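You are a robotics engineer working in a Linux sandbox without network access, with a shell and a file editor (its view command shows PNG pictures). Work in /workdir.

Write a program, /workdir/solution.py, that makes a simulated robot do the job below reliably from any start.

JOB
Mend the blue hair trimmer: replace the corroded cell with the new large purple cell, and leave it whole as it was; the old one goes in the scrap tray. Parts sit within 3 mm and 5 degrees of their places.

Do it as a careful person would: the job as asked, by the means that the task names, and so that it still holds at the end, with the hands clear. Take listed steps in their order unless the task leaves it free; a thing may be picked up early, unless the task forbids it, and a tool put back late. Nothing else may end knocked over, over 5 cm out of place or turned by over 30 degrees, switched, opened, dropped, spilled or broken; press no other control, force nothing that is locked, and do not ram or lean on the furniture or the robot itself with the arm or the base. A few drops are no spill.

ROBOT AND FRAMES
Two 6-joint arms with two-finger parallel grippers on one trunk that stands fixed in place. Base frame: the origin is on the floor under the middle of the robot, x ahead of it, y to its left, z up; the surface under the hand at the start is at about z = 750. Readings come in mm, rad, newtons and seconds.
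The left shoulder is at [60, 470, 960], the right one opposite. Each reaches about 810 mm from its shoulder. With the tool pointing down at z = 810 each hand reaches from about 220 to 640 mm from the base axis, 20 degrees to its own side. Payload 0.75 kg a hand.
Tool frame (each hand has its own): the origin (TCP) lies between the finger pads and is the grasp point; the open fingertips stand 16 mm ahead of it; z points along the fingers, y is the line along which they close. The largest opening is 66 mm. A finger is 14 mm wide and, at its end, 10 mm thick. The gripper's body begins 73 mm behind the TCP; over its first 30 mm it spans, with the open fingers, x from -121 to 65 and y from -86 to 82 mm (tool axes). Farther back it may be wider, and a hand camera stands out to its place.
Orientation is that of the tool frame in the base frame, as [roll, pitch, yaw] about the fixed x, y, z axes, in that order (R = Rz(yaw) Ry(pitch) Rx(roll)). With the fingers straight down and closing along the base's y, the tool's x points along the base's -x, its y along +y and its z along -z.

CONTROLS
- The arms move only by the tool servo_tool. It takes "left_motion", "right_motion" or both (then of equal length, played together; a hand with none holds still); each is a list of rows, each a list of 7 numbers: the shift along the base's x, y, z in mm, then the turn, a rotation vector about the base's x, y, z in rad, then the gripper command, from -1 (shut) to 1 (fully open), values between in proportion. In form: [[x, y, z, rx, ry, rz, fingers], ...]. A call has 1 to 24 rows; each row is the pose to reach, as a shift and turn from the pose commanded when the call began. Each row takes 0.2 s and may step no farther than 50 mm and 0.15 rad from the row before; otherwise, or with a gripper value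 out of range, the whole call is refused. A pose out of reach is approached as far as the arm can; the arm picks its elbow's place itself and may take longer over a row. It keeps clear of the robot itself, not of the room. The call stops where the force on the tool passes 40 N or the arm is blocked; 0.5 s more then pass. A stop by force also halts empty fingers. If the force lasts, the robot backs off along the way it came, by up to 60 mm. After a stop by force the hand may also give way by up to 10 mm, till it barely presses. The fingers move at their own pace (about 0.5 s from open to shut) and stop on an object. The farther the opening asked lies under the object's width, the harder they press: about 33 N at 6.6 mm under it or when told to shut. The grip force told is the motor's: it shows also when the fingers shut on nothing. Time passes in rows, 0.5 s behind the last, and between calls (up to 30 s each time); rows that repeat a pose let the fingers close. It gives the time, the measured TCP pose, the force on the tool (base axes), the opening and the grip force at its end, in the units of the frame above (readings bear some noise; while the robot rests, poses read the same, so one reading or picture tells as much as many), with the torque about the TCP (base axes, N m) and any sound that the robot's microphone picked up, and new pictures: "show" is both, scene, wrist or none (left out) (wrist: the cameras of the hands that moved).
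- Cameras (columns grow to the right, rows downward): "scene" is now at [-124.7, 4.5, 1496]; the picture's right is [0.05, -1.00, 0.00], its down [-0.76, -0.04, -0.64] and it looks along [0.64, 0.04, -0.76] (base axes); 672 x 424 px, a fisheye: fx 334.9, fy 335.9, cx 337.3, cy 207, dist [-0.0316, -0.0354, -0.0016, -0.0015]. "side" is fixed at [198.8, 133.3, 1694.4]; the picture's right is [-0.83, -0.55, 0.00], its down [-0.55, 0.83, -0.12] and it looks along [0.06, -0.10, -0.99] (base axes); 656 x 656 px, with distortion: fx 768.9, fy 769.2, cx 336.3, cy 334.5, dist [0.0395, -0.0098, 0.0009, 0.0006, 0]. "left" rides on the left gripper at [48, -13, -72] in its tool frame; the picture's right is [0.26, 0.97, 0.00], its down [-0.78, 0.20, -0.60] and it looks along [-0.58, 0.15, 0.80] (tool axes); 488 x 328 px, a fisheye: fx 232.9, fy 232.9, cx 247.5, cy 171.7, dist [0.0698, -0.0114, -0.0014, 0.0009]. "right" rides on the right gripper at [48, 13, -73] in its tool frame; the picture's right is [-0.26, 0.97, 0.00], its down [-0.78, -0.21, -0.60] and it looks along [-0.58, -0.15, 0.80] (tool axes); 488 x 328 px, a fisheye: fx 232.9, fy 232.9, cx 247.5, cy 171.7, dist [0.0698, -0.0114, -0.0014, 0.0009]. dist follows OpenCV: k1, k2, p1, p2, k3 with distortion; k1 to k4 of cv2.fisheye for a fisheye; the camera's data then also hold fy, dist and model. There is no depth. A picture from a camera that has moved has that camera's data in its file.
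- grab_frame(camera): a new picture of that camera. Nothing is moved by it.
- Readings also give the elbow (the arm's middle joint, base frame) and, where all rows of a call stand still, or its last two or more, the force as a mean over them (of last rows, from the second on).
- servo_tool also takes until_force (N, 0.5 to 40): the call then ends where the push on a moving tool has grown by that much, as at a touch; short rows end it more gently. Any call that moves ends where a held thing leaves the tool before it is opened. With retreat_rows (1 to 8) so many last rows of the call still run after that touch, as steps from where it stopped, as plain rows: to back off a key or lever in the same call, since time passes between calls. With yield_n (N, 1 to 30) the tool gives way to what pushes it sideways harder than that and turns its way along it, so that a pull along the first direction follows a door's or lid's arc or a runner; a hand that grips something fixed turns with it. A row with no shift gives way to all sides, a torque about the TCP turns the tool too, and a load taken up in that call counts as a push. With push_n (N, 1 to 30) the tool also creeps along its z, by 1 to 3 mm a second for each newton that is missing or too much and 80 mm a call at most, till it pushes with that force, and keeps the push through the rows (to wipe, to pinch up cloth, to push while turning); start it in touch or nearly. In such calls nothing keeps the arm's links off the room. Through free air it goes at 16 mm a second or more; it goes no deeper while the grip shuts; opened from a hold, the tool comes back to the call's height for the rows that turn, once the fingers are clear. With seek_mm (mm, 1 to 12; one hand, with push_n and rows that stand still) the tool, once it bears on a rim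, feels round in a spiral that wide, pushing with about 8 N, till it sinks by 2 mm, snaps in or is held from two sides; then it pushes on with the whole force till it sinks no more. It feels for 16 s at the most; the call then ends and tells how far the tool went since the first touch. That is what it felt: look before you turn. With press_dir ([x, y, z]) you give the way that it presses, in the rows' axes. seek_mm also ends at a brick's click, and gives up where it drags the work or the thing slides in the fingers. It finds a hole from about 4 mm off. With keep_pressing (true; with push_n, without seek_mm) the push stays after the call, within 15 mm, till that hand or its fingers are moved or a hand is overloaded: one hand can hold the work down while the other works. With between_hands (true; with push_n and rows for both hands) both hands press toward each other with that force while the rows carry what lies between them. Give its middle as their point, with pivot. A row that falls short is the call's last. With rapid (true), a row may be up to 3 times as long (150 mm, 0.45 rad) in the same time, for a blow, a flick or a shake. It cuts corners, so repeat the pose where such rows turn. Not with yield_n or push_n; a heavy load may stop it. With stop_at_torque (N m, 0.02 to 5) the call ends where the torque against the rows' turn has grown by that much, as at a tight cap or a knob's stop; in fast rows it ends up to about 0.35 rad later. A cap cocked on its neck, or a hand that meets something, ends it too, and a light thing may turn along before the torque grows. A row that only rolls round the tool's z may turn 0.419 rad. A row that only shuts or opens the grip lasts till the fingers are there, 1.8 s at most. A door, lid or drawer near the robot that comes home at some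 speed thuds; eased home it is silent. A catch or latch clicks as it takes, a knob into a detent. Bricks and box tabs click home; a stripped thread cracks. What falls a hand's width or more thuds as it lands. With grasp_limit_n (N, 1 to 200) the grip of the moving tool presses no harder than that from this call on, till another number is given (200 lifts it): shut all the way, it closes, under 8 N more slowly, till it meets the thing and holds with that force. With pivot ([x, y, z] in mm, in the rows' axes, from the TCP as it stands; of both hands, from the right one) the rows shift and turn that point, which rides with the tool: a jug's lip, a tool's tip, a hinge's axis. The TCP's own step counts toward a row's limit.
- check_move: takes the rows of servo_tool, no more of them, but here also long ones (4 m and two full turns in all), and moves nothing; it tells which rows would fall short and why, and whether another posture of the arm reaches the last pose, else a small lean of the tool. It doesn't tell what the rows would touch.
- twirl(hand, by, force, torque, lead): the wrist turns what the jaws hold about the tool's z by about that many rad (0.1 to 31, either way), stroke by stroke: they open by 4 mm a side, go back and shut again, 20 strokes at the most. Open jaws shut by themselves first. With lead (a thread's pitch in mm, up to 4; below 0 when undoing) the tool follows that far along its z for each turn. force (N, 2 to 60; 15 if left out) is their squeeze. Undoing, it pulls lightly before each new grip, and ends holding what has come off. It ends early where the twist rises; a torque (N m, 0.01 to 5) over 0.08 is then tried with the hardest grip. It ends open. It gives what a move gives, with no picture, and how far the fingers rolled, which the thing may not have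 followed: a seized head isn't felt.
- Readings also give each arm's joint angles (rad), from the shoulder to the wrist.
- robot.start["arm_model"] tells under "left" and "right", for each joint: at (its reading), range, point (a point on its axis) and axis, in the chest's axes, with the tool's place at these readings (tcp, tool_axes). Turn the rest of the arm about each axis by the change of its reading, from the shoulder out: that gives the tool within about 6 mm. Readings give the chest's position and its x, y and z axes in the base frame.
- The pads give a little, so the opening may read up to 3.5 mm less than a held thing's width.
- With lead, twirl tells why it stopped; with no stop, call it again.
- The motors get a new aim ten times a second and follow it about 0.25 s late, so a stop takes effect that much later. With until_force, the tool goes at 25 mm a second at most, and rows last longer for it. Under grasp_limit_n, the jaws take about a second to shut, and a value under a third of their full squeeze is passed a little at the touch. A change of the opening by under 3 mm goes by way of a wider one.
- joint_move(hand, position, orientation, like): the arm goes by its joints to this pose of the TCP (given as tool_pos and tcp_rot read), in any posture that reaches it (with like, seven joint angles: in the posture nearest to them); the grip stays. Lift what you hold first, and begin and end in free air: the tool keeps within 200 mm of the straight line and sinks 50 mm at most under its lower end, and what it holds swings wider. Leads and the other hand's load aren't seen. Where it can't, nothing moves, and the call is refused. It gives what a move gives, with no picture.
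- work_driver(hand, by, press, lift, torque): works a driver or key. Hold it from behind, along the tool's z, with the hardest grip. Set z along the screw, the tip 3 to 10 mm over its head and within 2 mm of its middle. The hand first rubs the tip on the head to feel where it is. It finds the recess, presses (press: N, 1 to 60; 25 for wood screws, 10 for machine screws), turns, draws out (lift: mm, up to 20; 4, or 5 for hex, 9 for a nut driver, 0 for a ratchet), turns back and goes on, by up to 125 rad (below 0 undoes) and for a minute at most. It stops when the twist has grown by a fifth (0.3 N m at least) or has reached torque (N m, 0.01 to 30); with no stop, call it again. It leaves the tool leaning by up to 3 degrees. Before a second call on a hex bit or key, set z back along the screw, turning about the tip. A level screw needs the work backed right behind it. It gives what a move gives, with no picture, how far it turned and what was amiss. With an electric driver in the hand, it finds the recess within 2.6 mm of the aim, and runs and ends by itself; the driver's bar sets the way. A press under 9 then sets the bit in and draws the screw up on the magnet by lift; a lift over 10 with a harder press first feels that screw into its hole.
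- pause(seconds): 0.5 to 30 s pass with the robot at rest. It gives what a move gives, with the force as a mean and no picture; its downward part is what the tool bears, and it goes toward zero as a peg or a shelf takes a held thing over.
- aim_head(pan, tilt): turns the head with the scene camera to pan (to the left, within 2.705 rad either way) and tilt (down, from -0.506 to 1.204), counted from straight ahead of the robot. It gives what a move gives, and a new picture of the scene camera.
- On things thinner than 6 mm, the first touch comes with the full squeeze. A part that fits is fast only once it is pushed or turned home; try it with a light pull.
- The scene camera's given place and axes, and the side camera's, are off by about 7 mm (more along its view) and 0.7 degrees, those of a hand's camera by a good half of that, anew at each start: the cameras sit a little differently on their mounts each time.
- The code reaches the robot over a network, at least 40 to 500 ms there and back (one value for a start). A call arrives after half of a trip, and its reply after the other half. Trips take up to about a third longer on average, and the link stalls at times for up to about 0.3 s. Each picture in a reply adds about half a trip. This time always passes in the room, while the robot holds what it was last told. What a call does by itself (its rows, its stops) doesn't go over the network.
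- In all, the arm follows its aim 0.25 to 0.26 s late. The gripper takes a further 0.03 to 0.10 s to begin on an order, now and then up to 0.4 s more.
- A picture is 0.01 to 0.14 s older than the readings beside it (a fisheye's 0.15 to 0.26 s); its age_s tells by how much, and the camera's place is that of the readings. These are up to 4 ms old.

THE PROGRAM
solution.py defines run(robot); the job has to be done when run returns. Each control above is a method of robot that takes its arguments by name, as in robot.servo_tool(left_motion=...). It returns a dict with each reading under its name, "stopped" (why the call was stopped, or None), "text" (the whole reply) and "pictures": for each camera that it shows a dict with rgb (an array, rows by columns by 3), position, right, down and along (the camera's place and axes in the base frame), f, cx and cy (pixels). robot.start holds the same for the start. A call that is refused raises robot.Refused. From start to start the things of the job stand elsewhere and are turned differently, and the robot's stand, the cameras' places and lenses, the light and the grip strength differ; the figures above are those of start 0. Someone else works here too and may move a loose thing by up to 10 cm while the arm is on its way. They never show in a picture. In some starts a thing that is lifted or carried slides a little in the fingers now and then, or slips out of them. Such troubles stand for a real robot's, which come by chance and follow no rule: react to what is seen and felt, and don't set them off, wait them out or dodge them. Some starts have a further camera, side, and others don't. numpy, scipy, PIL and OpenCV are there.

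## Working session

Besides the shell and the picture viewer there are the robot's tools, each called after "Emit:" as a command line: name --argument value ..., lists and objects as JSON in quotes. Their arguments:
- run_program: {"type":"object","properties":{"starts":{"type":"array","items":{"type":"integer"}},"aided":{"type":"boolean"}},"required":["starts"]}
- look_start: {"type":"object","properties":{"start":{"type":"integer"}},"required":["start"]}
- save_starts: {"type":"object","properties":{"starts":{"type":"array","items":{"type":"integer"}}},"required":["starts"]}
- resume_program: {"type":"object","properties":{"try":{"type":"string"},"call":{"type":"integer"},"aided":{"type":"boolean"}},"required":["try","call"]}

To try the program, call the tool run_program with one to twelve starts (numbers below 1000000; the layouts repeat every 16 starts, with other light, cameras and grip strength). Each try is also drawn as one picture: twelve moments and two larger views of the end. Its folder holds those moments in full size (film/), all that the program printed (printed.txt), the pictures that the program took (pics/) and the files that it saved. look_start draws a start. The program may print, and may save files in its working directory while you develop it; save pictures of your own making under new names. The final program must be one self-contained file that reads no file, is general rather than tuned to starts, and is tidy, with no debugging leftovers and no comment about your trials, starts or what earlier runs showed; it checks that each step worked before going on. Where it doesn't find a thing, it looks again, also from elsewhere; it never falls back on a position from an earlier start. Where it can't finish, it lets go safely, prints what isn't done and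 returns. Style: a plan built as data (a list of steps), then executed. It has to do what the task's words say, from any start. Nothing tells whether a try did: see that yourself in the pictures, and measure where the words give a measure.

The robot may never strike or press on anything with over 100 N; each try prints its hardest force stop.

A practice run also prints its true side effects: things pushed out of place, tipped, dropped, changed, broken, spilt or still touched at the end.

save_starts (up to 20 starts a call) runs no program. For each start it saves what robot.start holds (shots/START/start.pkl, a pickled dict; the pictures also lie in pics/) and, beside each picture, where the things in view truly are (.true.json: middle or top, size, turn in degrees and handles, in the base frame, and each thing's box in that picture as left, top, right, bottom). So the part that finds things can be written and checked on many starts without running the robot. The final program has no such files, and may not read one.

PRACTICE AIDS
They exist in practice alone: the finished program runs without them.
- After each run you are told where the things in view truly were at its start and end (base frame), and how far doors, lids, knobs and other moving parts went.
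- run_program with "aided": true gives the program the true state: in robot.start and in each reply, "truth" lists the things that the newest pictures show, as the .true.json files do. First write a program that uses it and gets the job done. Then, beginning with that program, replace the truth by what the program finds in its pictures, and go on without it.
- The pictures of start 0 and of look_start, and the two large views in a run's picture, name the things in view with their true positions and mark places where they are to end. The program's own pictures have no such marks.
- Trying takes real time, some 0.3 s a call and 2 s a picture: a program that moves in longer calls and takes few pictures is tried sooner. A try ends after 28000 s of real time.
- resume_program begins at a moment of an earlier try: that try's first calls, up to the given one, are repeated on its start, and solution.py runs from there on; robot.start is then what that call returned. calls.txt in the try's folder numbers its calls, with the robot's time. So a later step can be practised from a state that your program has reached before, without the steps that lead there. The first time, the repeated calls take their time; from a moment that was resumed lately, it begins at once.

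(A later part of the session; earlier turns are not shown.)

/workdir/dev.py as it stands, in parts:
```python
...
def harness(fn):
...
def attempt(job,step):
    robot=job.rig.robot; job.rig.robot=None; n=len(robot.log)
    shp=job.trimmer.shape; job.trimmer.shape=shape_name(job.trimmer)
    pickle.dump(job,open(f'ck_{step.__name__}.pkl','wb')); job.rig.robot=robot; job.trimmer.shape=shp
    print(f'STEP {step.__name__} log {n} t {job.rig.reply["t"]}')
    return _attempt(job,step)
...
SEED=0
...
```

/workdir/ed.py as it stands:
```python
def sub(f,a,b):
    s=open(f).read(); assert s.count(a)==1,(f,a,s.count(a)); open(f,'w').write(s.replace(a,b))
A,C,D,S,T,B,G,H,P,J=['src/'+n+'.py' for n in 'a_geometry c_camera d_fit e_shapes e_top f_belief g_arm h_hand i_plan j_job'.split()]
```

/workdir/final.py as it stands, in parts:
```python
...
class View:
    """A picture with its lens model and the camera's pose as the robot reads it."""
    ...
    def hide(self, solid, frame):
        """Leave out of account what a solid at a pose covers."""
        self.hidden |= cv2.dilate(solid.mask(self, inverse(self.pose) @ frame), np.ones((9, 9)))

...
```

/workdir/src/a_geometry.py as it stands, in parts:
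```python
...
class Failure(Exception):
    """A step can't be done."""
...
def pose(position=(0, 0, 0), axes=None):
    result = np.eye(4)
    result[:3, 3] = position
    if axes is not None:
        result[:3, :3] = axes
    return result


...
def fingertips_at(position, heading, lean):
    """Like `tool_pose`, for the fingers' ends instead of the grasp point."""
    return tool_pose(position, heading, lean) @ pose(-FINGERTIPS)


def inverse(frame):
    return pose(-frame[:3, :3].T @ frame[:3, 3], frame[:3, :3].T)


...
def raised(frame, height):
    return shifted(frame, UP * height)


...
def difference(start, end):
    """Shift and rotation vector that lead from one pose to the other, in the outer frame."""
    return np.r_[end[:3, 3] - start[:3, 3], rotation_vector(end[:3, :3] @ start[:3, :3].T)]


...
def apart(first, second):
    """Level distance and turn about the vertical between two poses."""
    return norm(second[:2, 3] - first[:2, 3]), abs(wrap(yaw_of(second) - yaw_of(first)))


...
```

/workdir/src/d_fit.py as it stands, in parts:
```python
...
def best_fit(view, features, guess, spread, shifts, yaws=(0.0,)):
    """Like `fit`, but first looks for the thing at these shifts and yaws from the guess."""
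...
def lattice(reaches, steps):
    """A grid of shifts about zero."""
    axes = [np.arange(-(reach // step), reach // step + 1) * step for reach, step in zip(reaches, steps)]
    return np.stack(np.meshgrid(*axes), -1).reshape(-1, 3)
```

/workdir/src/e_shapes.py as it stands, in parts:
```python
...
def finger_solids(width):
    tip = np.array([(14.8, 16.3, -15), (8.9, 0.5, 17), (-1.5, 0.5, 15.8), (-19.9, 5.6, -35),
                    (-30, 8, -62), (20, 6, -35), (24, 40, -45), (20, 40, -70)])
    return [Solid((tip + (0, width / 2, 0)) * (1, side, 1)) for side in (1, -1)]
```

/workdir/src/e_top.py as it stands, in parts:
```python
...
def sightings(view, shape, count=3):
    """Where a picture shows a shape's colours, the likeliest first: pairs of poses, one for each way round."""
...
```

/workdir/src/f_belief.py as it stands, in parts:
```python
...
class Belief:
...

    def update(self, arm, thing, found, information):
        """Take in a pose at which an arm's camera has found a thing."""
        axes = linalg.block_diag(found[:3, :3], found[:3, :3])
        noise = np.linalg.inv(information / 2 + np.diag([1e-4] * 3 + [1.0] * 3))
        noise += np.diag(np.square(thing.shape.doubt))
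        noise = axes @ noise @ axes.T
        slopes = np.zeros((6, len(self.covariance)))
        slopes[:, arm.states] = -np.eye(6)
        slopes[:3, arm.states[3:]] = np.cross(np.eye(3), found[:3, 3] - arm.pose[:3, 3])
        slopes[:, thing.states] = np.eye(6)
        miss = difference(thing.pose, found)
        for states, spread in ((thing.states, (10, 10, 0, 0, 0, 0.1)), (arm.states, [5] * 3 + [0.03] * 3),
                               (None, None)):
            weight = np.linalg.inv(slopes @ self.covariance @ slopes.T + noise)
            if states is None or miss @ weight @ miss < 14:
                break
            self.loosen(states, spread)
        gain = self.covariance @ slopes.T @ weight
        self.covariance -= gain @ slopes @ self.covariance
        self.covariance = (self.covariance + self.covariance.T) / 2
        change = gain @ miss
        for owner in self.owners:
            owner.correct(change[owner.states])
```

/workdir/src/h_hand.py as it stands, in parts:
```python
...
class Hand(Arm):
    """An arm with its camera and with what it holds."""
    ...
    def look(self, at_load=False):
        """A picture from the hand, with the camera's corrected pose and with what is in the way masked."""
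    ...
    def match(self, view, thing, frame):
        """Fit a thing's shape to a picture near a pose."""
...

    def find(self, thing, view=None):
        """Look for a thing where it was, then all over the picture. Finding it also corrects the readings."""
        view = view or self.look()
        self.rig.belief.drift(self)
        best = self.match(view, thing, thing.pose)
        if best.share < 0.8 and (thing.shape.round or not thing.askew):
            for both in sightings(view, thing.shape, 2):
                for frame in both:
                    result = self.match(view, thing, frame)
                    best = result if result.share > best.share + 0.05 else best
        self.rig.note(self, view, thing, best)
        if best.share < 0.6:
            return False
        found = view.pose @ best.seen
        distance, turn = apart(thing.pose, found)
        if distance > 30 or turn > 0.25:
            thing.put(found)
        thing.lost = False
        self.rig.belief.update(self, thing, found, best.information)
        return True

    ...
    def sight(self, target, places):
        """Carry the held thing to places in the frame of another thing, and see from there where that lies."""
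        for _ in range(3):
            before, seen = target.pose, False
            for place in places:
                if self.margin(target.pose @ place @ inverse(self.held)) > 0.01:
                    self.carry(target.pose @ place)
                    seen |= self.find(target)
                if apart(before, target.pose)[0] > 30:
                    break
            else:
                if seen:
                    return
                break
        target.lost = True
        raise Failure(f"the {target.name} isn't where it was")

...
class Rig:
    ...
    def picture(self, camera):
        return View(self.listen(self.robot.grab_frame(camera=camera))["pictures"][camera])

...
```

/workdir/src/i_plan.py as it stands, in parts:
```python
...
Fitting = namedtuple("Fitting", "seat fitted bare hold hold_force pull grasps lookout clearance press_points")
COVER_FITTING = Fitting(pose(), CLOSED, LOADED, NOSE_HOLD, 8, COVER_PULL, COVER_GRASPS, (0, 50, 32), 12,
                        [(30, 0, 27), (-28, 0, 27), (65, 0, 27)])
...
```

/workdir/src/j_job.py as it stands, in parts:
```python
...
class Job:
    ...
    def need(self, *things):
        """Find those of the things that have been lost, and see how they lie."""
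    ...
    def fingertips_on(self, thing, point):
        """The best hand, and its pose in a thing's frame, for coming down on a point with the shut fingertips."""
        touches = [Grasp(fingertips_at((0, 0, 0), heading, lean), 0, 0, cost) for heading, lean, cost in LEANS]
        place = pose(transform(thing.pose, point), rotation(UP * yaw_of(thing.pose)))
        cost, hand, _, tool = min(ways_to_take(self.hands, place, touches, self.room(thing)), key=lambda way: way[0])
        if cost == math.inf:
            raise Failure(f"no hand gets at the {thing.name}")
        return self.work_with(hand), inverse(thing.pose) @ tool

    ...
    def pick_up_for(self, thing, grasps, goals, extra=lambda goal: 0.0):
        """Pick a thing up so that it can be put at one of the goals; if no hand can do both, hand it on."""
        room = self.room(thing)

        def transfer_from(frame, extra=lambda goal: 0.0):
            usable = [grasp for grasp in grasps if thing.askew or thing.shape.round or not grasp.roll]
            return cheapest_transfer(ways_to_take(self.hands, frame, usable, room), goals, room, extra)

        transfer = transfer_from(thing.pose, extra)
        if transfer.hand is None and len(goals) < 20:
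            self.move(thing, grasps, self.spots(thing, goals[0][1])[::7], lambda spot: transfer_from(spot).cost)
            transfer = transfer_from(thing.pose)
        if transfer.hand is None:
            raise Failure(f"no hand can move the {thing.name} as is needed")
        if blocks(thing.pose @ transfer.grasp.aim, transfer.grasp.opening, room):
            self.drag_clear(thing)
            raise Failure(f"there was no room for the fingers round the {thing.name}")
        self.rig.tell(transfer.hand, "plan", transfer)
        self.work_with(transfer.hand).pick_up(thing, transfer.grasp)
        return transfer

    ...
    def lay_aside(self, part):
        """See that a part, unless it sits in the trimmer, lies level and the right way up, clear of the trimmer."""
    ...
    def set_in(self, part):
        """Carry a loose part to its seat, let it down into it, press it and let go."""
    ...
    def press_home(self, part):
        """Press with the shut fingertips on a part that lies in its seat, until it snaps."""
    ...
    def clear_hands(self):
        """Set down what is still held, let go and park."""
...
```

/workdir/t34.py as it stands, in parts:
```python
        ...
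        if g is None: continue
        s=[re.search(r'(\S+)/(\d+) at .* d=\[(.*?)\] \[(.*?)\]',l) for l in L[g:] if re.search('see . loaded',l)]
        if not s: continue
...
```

Emit:
resume_program --try "035_start58" --call 188

```text
start 58: the program ran to its end; ended at 402 s after 44 calls; force stops 0; side effects: none; picture: runs/038_start58/film.png
truly, at the start (base frame, mm): large trimmer shell middle [396.0, -44.0, 764.0], turned -129.0 degrees; large purple cell middle [278.0, 6.0, 759.0], turned -82.0 degrees; blue trimmer cover middle [385.0, -58.0, 769.0], turned -129.0 degrees; scrap tray top [330.0, -235.0, 754.0], turned -90.0 degrees; scrap tray middle [330.0, -235.0, 762.0], turned -90.0 degrees; flux brush middle [518.0, -303.0, 754.0], turned -92.0 degrees; flux tin lid middle [584.0, -298.0, 768.0], turned 90.0 degrees; new parts tray middle [325.0, 170.0, 756.0], turned -90.0 degrees; flux tin middle [584.0, -298.0, 761.0], turned 90.0 degrees; brass wool pot middle [584.0, -218.0, 766.0], turned 90.0 degrees; computer mouse middle [585.0, -400.0, 772.0], turned 174.0 degrees; battery cell middle [555.0, -130.0, 759.0], turned 180.0 degrees; stubby screwdriver middle [518.0, -460.0, 766.0], turned 95.0 degrees; contact cleaner nozzle middle [584.0, -566.0, 964.0], slid to -0.0 (shut 0.0, open 3.0); cordless soldering iron middle [654.0, -250.0, 784.0], turned 90.0 degrees; battery cell middle [555.0, -88.0, 759.0], turned 180.0 degrees
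truly, at the end (base frame, mm): large trimmer shell middle [351.0, 0.0, 764.0], turned -103.0 degrees; large trimmer motor middle [358.0, 31.0, 763.0], turned -103.0 degrees; switch board middle [350.0, -3.0, 764.0], turned -103.0 degrees; large purple cell middle [339.0, -52.0, 763.0], turned -102.0 degrees; blue trimmer cover middle [458.0, -196.0, 760.0], turned -91.0 degrees; corroded cell middle [333.0, -235.0, 763.0], turned -89.0 degrees; scrap tray top [330.0, -235.0, 754.0], turned -90.0 degrees; new parts tray middle [325.0, 170.0, 756.0], turned -90.0 degrees; battery cell middle [555.0, -46.0, 759.0], turned 180.0 degrees; scrap tray middle [330.0, -235.0, 762.0], turned -90.0 degrees; battery cell middle [555.0, -88.0, 759.0], turned 180.0 degrees; spare cell tray middle [555.0, -90.0, 754.0], turned 90.0 degrees; battery cell middle [555.0, -130.0, 759.0], turned 180.0 degrees; charger button middle [608.0, 70.0, 775.0], slid to -0.0 (shut 0.0, open 1.0); cell charger middle [620.0, 40.0, 768.0], turned -90.0 degrees; cell charger spring contact middle [637.0, 62.0, 780.0], slid to -0.6 (shut -1.0, open 2.0)
truly, parts that move: contact cleaner nozzle slides from 0 (shut) to 3 (open) mm: -0 at the start, -0 to -0 on the way, -0 at the end; charger button slides from 0 (shut) to 1 (open) mm: -0 at the start, -0 to -0 on the way, -0 at the end; cell charger spring contact slides from -1 (shut) to 2 (open) mm: -0.6 at the start, -0.6 to -0.6 on the way, -0.6 at the end
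Done    0 45 0.80/312 [-0.2 -0.1  0.2] [-0.4  0.4 -0.3] | 0.00/0 [-0.  0. -0.] [0. 0. 0.]
Done   50 32 0.82/253 [-1.  -0.3  1.2] [ 0.1  1.  -0.5] | 0.74/108 [-0.9 -2.  -1.3] [ 0.1 -0.2 -0. ]
Done   56 32 0.79/230 [-1.5 -0.4  1.3] [ 0.5  1.2 -0.6] | 0.72/118 [-1.2 -1.8 -0.8] [ 0.3 -0.3  0.5]
Done   62 32 0.81/224 [-1.1 -0.5  1. ] [ 0.7  0.9 -0.7] | 0.74/145 [-1.1 -0.8  0.7] [ 0.5  0.8 -0.8]
Done   68 32 0.78/206 [-1.2 -0.7  0.8] [ 0.6  0.9 -0.7] | 0.77/181 [-1.1 -0.8  0.7] [ 0.5  0.9 -0.7]
Done   75 32 0.78/195 [-1.5 -1.2  0.4] [ 0.8  1.1 -1. ] | 0.78/195 [-1.5 -1.2  0.4] [ 0.8  1.1 -1. ]
Done   75 26 0.77/193 [-1.2 -0.7  0.8] [ 0.8  1.  -0.9] | 0.77/193 [-1.2 -0.7  0.8] [ 0.8  1.  -0.9]
Done   68 26 0.78/204 [-1.4 -0.9  0.6] [ 0.6  1.  -0.8] | 0.78/204 [-1.4 -0.9  0.6] [ 0.6  1.  -0.8]
Done   62 26 0.80/219 [-1.2 -0.7  1. ] [ 0.5  0.7 -0.7] | 0.78/189 [-1.1 -1.4  0.1] [-0.3 -0.1 -0.3]
Done   56 26 0.80/232 [-1.  -0.8  0.6] [ 0.3  0.9 -0.5] | 0.78/155 [-0.8 -1.8 -0.6] [-0.4 -0.1 -0.1]
Done    0 32 0.82/345 [-0.1 -0.2 -0.1] [-0.8  0.1 -0.2] | 0.00/0 [ 0.  0. -0.] [0. 0. 0.]
Done  -44 32 0.90/244 [0.1 0.5 1.4] [ 0.6  0.  -0.4] | 0.91/154 [0.4 1.  0.1] [ 0.9 -0.5 -0.5]
Done  -50 32 0.89/208 [0.3 0.8 1.9] [ 0.5 -0.4 -0.6] | 0.88/181 [0.3 0.7 2. ] [ 0.4 -0.2 -0.5]
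Done  -56 32 0.88/198 [-0.1  1.2  1. ] [ 0.8  1.1 -0.1] | 0.88/198 [-0.1  1.2  1. ] [ 0.8  1.1 -0.1]
Done  -62 32 0.84/191 [0.3 1.4 0.4] [ 1.   1.1 -0.1] | 0.84/191 [0.3 1.4 0.4] [ 1.   1.1 -0.1]
Done  -68 32 0.80/181 [0.  1.  2.1] [0.1 1.4 0.1] | 0.80/181 [0.  1.  2.1] [0.1 1.4 0.1]
Done  -62 26 0.86/193 [0.2 1.  0.9] [0.6 1.  0. ] | 0.86/193 [0.2 1.  0.9] [0.6 1.  0. ]
Done  -50 26 0.92/207 [0.1 0.7 1.9] [ 0.5 -0.  -0.5] | 0.91/196 [0.1 0.7 2. ] [ 0.6  0.1 -0.5]
Done    0 16 0.78/357 [ 0.1 -0.3  0.4] [-1.1  0.  -0.2] | 0.00/0 [-0. -0.  0.] [0. 0. 0.]
END calls 44 t 401.4 real 146 cpu 48
```

View /workdir/v/m.png

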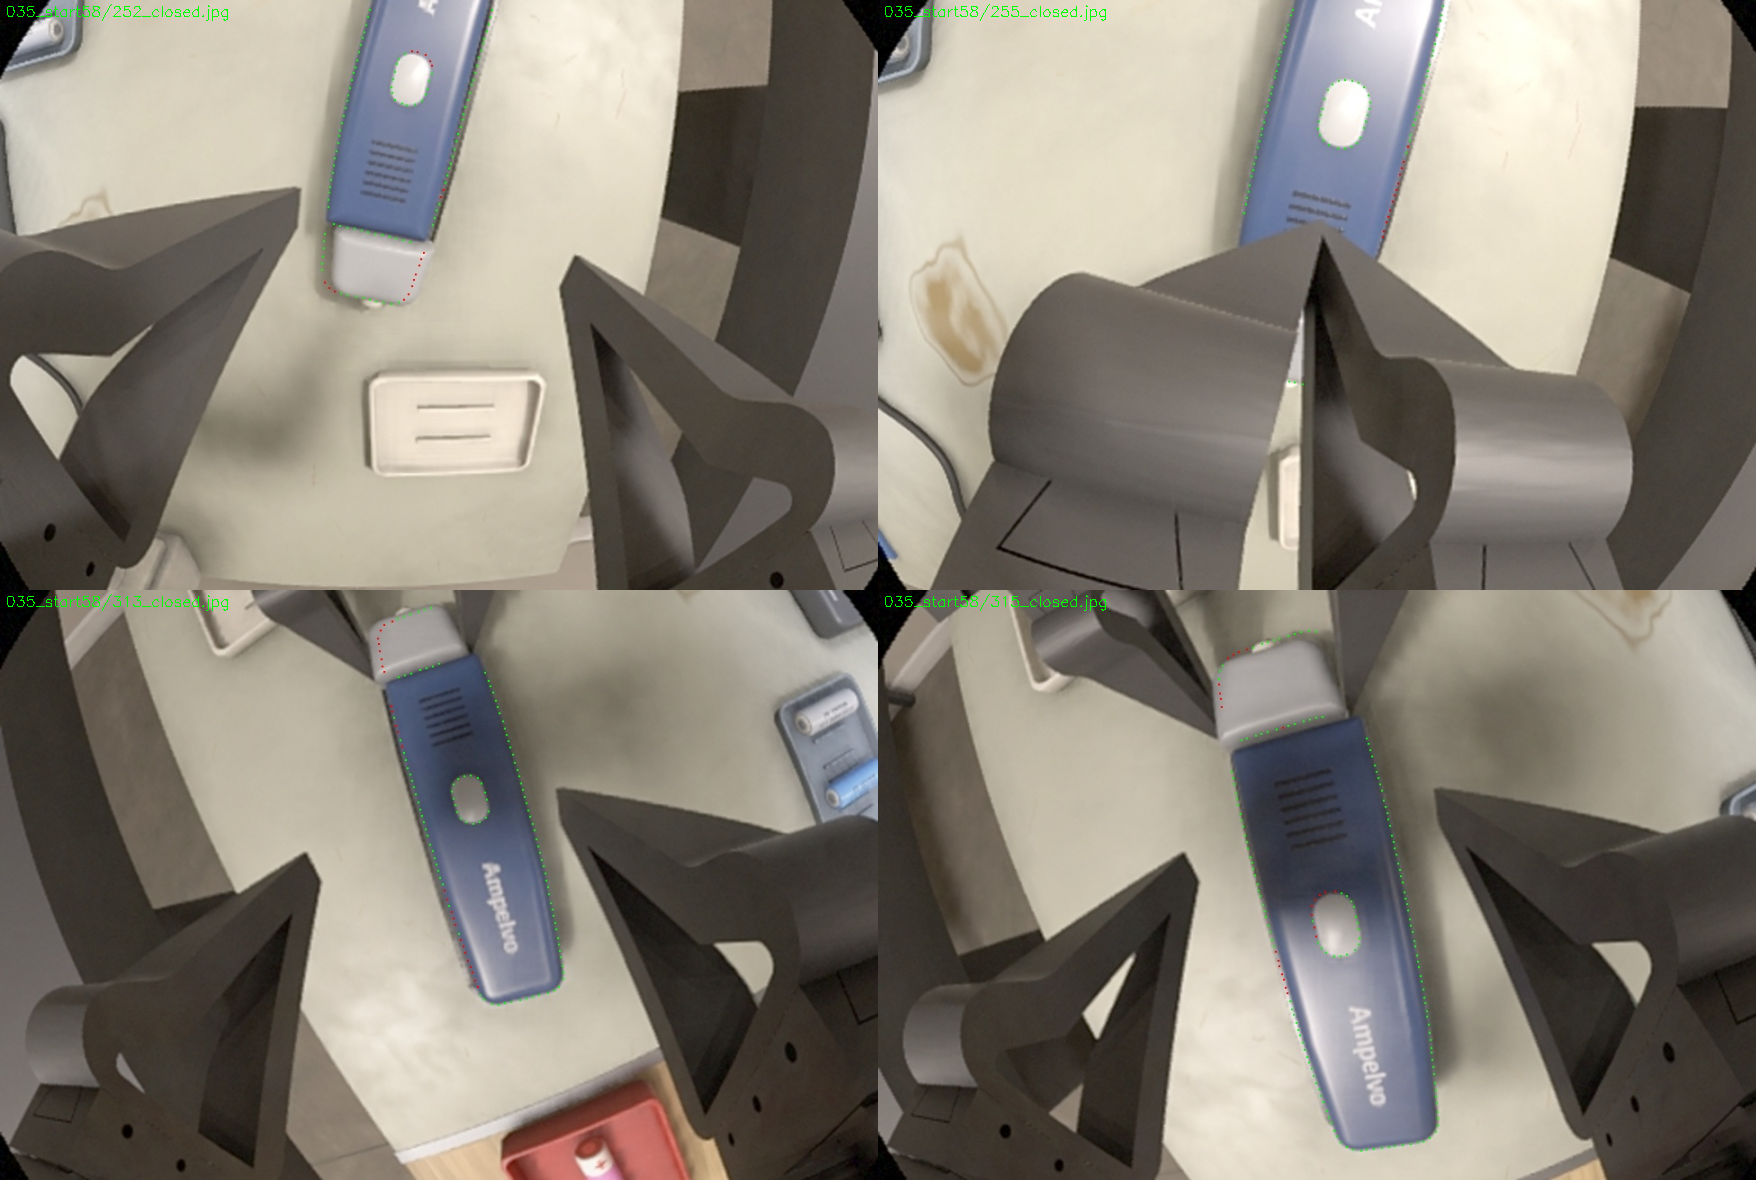

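```bash
cd /workdir && cat > t35.py <<'EOF'
from dev import *
P=lambda r,s='right': pose(r[s+'_tool_pos'],Rotation.from_euler('xyz',r[s+'_tcp_rot']).as_matrix())
st,log=pickle.load(open('runs/038_start58/log.pkl','rb')); nt=pickle.load(open('runs/038_start58/notes.pkl','rb'))[-1]
mount=nt['mount']; rd=P(log[-2][2]); v=View(log[-1][2]['pictures']['right']); 
for f in finger_solids(44.4): v.pose=mount; v.hide(f,np.eye(4))
g=fingertips_at((12,0,16),0,0.25)
r=best_fit(v,LOADED.edges,inverse(mount)@inverse(raised(g,16)),(20,20,8,.03,.03,.1),lattice((6,6,6),(2,2,6))); print(r.share)
T=rd@mount@r.seen
st,log=pickle.load(open('runs/035_start58/log.pkl','rb')); N={x['n']:x for x in pickle.load(open('runs/035_start58/notes.pkl','rb'))}
print(np.abs(N[210]['mount']-mount).max())
for n in (209,215,216,217,218,219,220,221,223):
    c=P(log[n-1][2])@mount@N[210]['seen']; d=difference(np.eye(4),inverse(T)@c); print(n,d[:3],np.degrees(d[3:]))
for n in (206,208):
    c=P(log[n-2][2])@mount@N[n]['seen']; d=difference(np.eye(4),inverse(T)@c); print('look',n,d[:3],np.degrees(d[3:]))
EOF
python t35.py; grep -h "see . empty" runs/035_*/out.txt | sed 's/ at .* d=/ /; s/ err.*//' | head -30
```

```text
0.7850877192982456
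0.0
209 [ 0.9 -0.1 22.4] [1.2 0.2 0.4]
215 [ 0.1 -0.7 15.7] [1.5 0.5 0.5]
216 [ 0.4  0.3 11. ] [1.5 0.6 0.3]
217 [1.7 0.2 8. ] [1.5 0.6 0.3]
218 [0.3 0.9 5.8] [1.4 0.7 0.3]
219 [-0.6  1.3  4.1] [1.5 0.7 0.4]
220 [-1.7  1.9  3.3] [1.7 1.3 0.6]
221 [-1.7  1.9  3.1] [2.  1.  0.8]
223 [-0.9  2.7  2.7] [2.6 0.8 1.3]
look 206 [-2.3 -3.  -0.4] [1.4 0.9 0.6]
look 208 [ 2.3  0.6 -1.7] [2.3 0.7 0.6]
[174] see l empty 0.94/187 [ 3.8 -3.7  6.8] [-2.   0.3 -4. ]
[176] see l empty 0.88/158 [ 2.6  0.1 -0.3] [-0.4 -0.  -0.1]
[182] see l empty 0.92/111 [-5.  -0.3  1.4] [-0.9 -0.  -2.5]
[184] see l empty 0.98/151 [1.9 0.3 0.9] [-0.6 -0.2  1. ]
[212] see l empty 0.97/152 [-3.  -2.6 -3.4] [-0.8 -1.6 -2.7]
[173] see r empty 0.88/127 [-1.6 -1.4 -1.9] [-1.   0.1 -0.8]
[175] see r empty 0.95/144 [ 2.2 -0.1 -0.7] [ 0.8 -1.3  0.7]
[134] see r empty 0.89/145 [ 0.7 -0.1 -0.5] [ 1.1 -1.  -2. ]
[136] see r empty 0.96/144 [ 1.9 -0.3 -0.1] [0.8 0.4 0.5]
[174] see l empty 0.87/150 [1.  1.7 1.3] [ 0.7  0.8 -2.4]
[176] see l empty 0.89/142 [-1.3 -0.1  0.3] [-0.4  0.8 -0. ]
[180] see l empty 0.91/156 [10.3  5.8 -0.6] [ 0.4 -1.4  0. ]
[182] see l empty 0.92/148 [ 0.7 -0.2 -0.4] [-1.2  0.1 -0.4]
[172] see l empty 0.86/231 [-7.3  2.9  0.9] [-0.2  0.3 -1.4]
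[174] see l empty 0.78/185 [ 2.2 -1.2  0.8] [-1.6 -0.5  0.9]
[189] see l empty 0.89/132 [-2.6  0.2  5.5] [-0.4 -0.5 -3.7]
[191] see l empty 0.99/167 [ 3.1  0.3 -1. ] [ 0.2 -0.3 -0.3]
[179] see r empty 0.89/189 [-0.8 -5.7  2.3] [ 0.5  1.  -0.4]
[181] see r empty 0.80/209 [-0.7 -0.2 -1.1] [-0.6 -0.9  0.4]
[167] see r empty 0.82/186 [0.3 0.8 0.9] [-0.5 -0.2  0.1]
[169] see r empty 0.91/221 [-0.8 -1.1 -0.4] [-0.2  0.3 -0.2]
[159] see l empty 0.85/299 [ 0.9 -3.7 -3.3] [-0.3 -1.7 -3.7]
[161] see l empty 0.78/367 [0.6 1.1 0.8] [ 0.7  0.1 -0. ]
[168] see l empty 0.68/377 [-0.4  0.2  0.5] [ 1.1 -0.8 -0.1]
[186] see l empty 0.89/310 [ 0.2  2.7 -0.9] [0.7 0.1 0.1]
[208] see l empty 0.95/209 [-1.8 -0.1 -1.7] [-1.1 -1.  -1.5]
[210] see l empty 0.84/211 [-0.8  0.4 -1.4] [ 0.4 -0.  -0.3]
```

```bash
cd /workdir && cat > /tmp/e1.py <<'EOF'
from ed import *
sub(P,'COVER_GRASPS, (0, 50, 32), 12,','COVER_GRASPS, (0, 66, 32), 12,')
sub(B,'''    def update(self, arm, thing, found, information):
        """Take in a pose at which an arm's camera has found a thing."""''','''    def update(self, arm, thing, found, information, share):
        """Take in a pose at which an arm's camera has found a thing, making a share of the correction."""''')
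sub(B,'change = gain @ miss','change = share * gain @ miss')
sub(H,'''    def find(self, thing, view=None):
        """Look for a thing where it was, then all over the picture. Finding it also corrects the readings."""
        view = view or self.look()
''','''    def find(self, thing, view=None, earlier=0):
        """Look for a thing where it was, then round about. Finding it also corrects the readings.

        What is found is averaged with so many earlier looks, if it agrees with them.
        """
        view = view or self.look()
''')
sub(H,'''            for both in sightings(view, thing.shape, 2):
                for frame in both:
                    result = self.match(view, thing, frame)
                    best = result if result.share > best.share + 0.05 else best
''','''            for frame in itertools.chain(*sightings(view, thing.shape, 2)):
                if apart(thing.pose, frame)[0] < 150:
                    result = self.match(view, thing, frame)
                    best = result if result.share > best.share + 0.05 else best
''')
sub(H,'''        if best.share < 0.6:
            return False''','''        if best.share < 0.6:
            return False''')
sub(H,'self.rig.belief.update(self, thing, found, best.information)','self.rig.belief.update(self, thing, found, best.information, 1 / (1 + earlier * (distance < 8)))')
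sub(H,'before, seen = target.pose, False','before, seen = target.pose, 0')
sub(H,'seen |= self.find(target)','seen += self.find(target, earlier=seen)')
sub(J,'''        if cost == math.inf:
            raise Failure(f"no hand gets at''','''        if cost == math.inf:
            thing.lost = True
            raise Failure(f"no hand gets at''')
sub(J,'''        if transfer.hand is None:
            raise Failure(f"no hand can move''','''        if transfer.hand is None:
            thing.lost = True
            raise Failure(f"no hand can move''')
EOF
PYTHONPATH=/workdir python /tmp/e1.py
cat >> dev.py <<'EOF'
def drill_fit(px,count=5):
    rng=np.random.default_rng(int(abs(px.start['left_tool_pos'][0]*1000))+SEED)
    job=Job(px); cover=job.cover; job.attempt(Job.survey); job.attempt(Job.take_cover_off)
    sight=Hand.sight; OFF=[0,0]
    def s2(hand,target,places):
        sight(hand,target,places); target.pose=target.pose@pose((OFF[0],OFF[1],0)); OFF.append(hand)
    Hand.sight=s2
    for i,dy in enumerate(rng.permutation([-3,-2.25,-1.5,1.5,2.25,3])[:count]):
        OFF[:]=[0,dy]; print('TRY',dy)
        try:
            job.lay_aside(cover); job.need(job.trimmer); job.set_in(cover); a=job.rig.snapped
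            cover.fitting=COVER_FITTING._replace(press_points=COVER_FITTING.press_points[:1]); job.press_home(cover)
            h=OFF[-1]; print(f'Done fit {h.side[0]} cam {(inverse(h.held)@h.mount)[1,3]:.0f} dy {dy} n {len(OFF)-2} ->',"hand" if a else "tips" if job.rig.snapped else "NO")
        except Failure as f: print('Trouble: drill',f); job.clear_hands()
        if i<count-1 and not job.attempt(Job.take_cover_off): break
EOF
cat > solution.py <<'EOF'
import sys; sys.path.insert(0,'/workdir')
import dev
run=dev.harness(dev.drill_fit)
EOF
```

```text
(no output)
```

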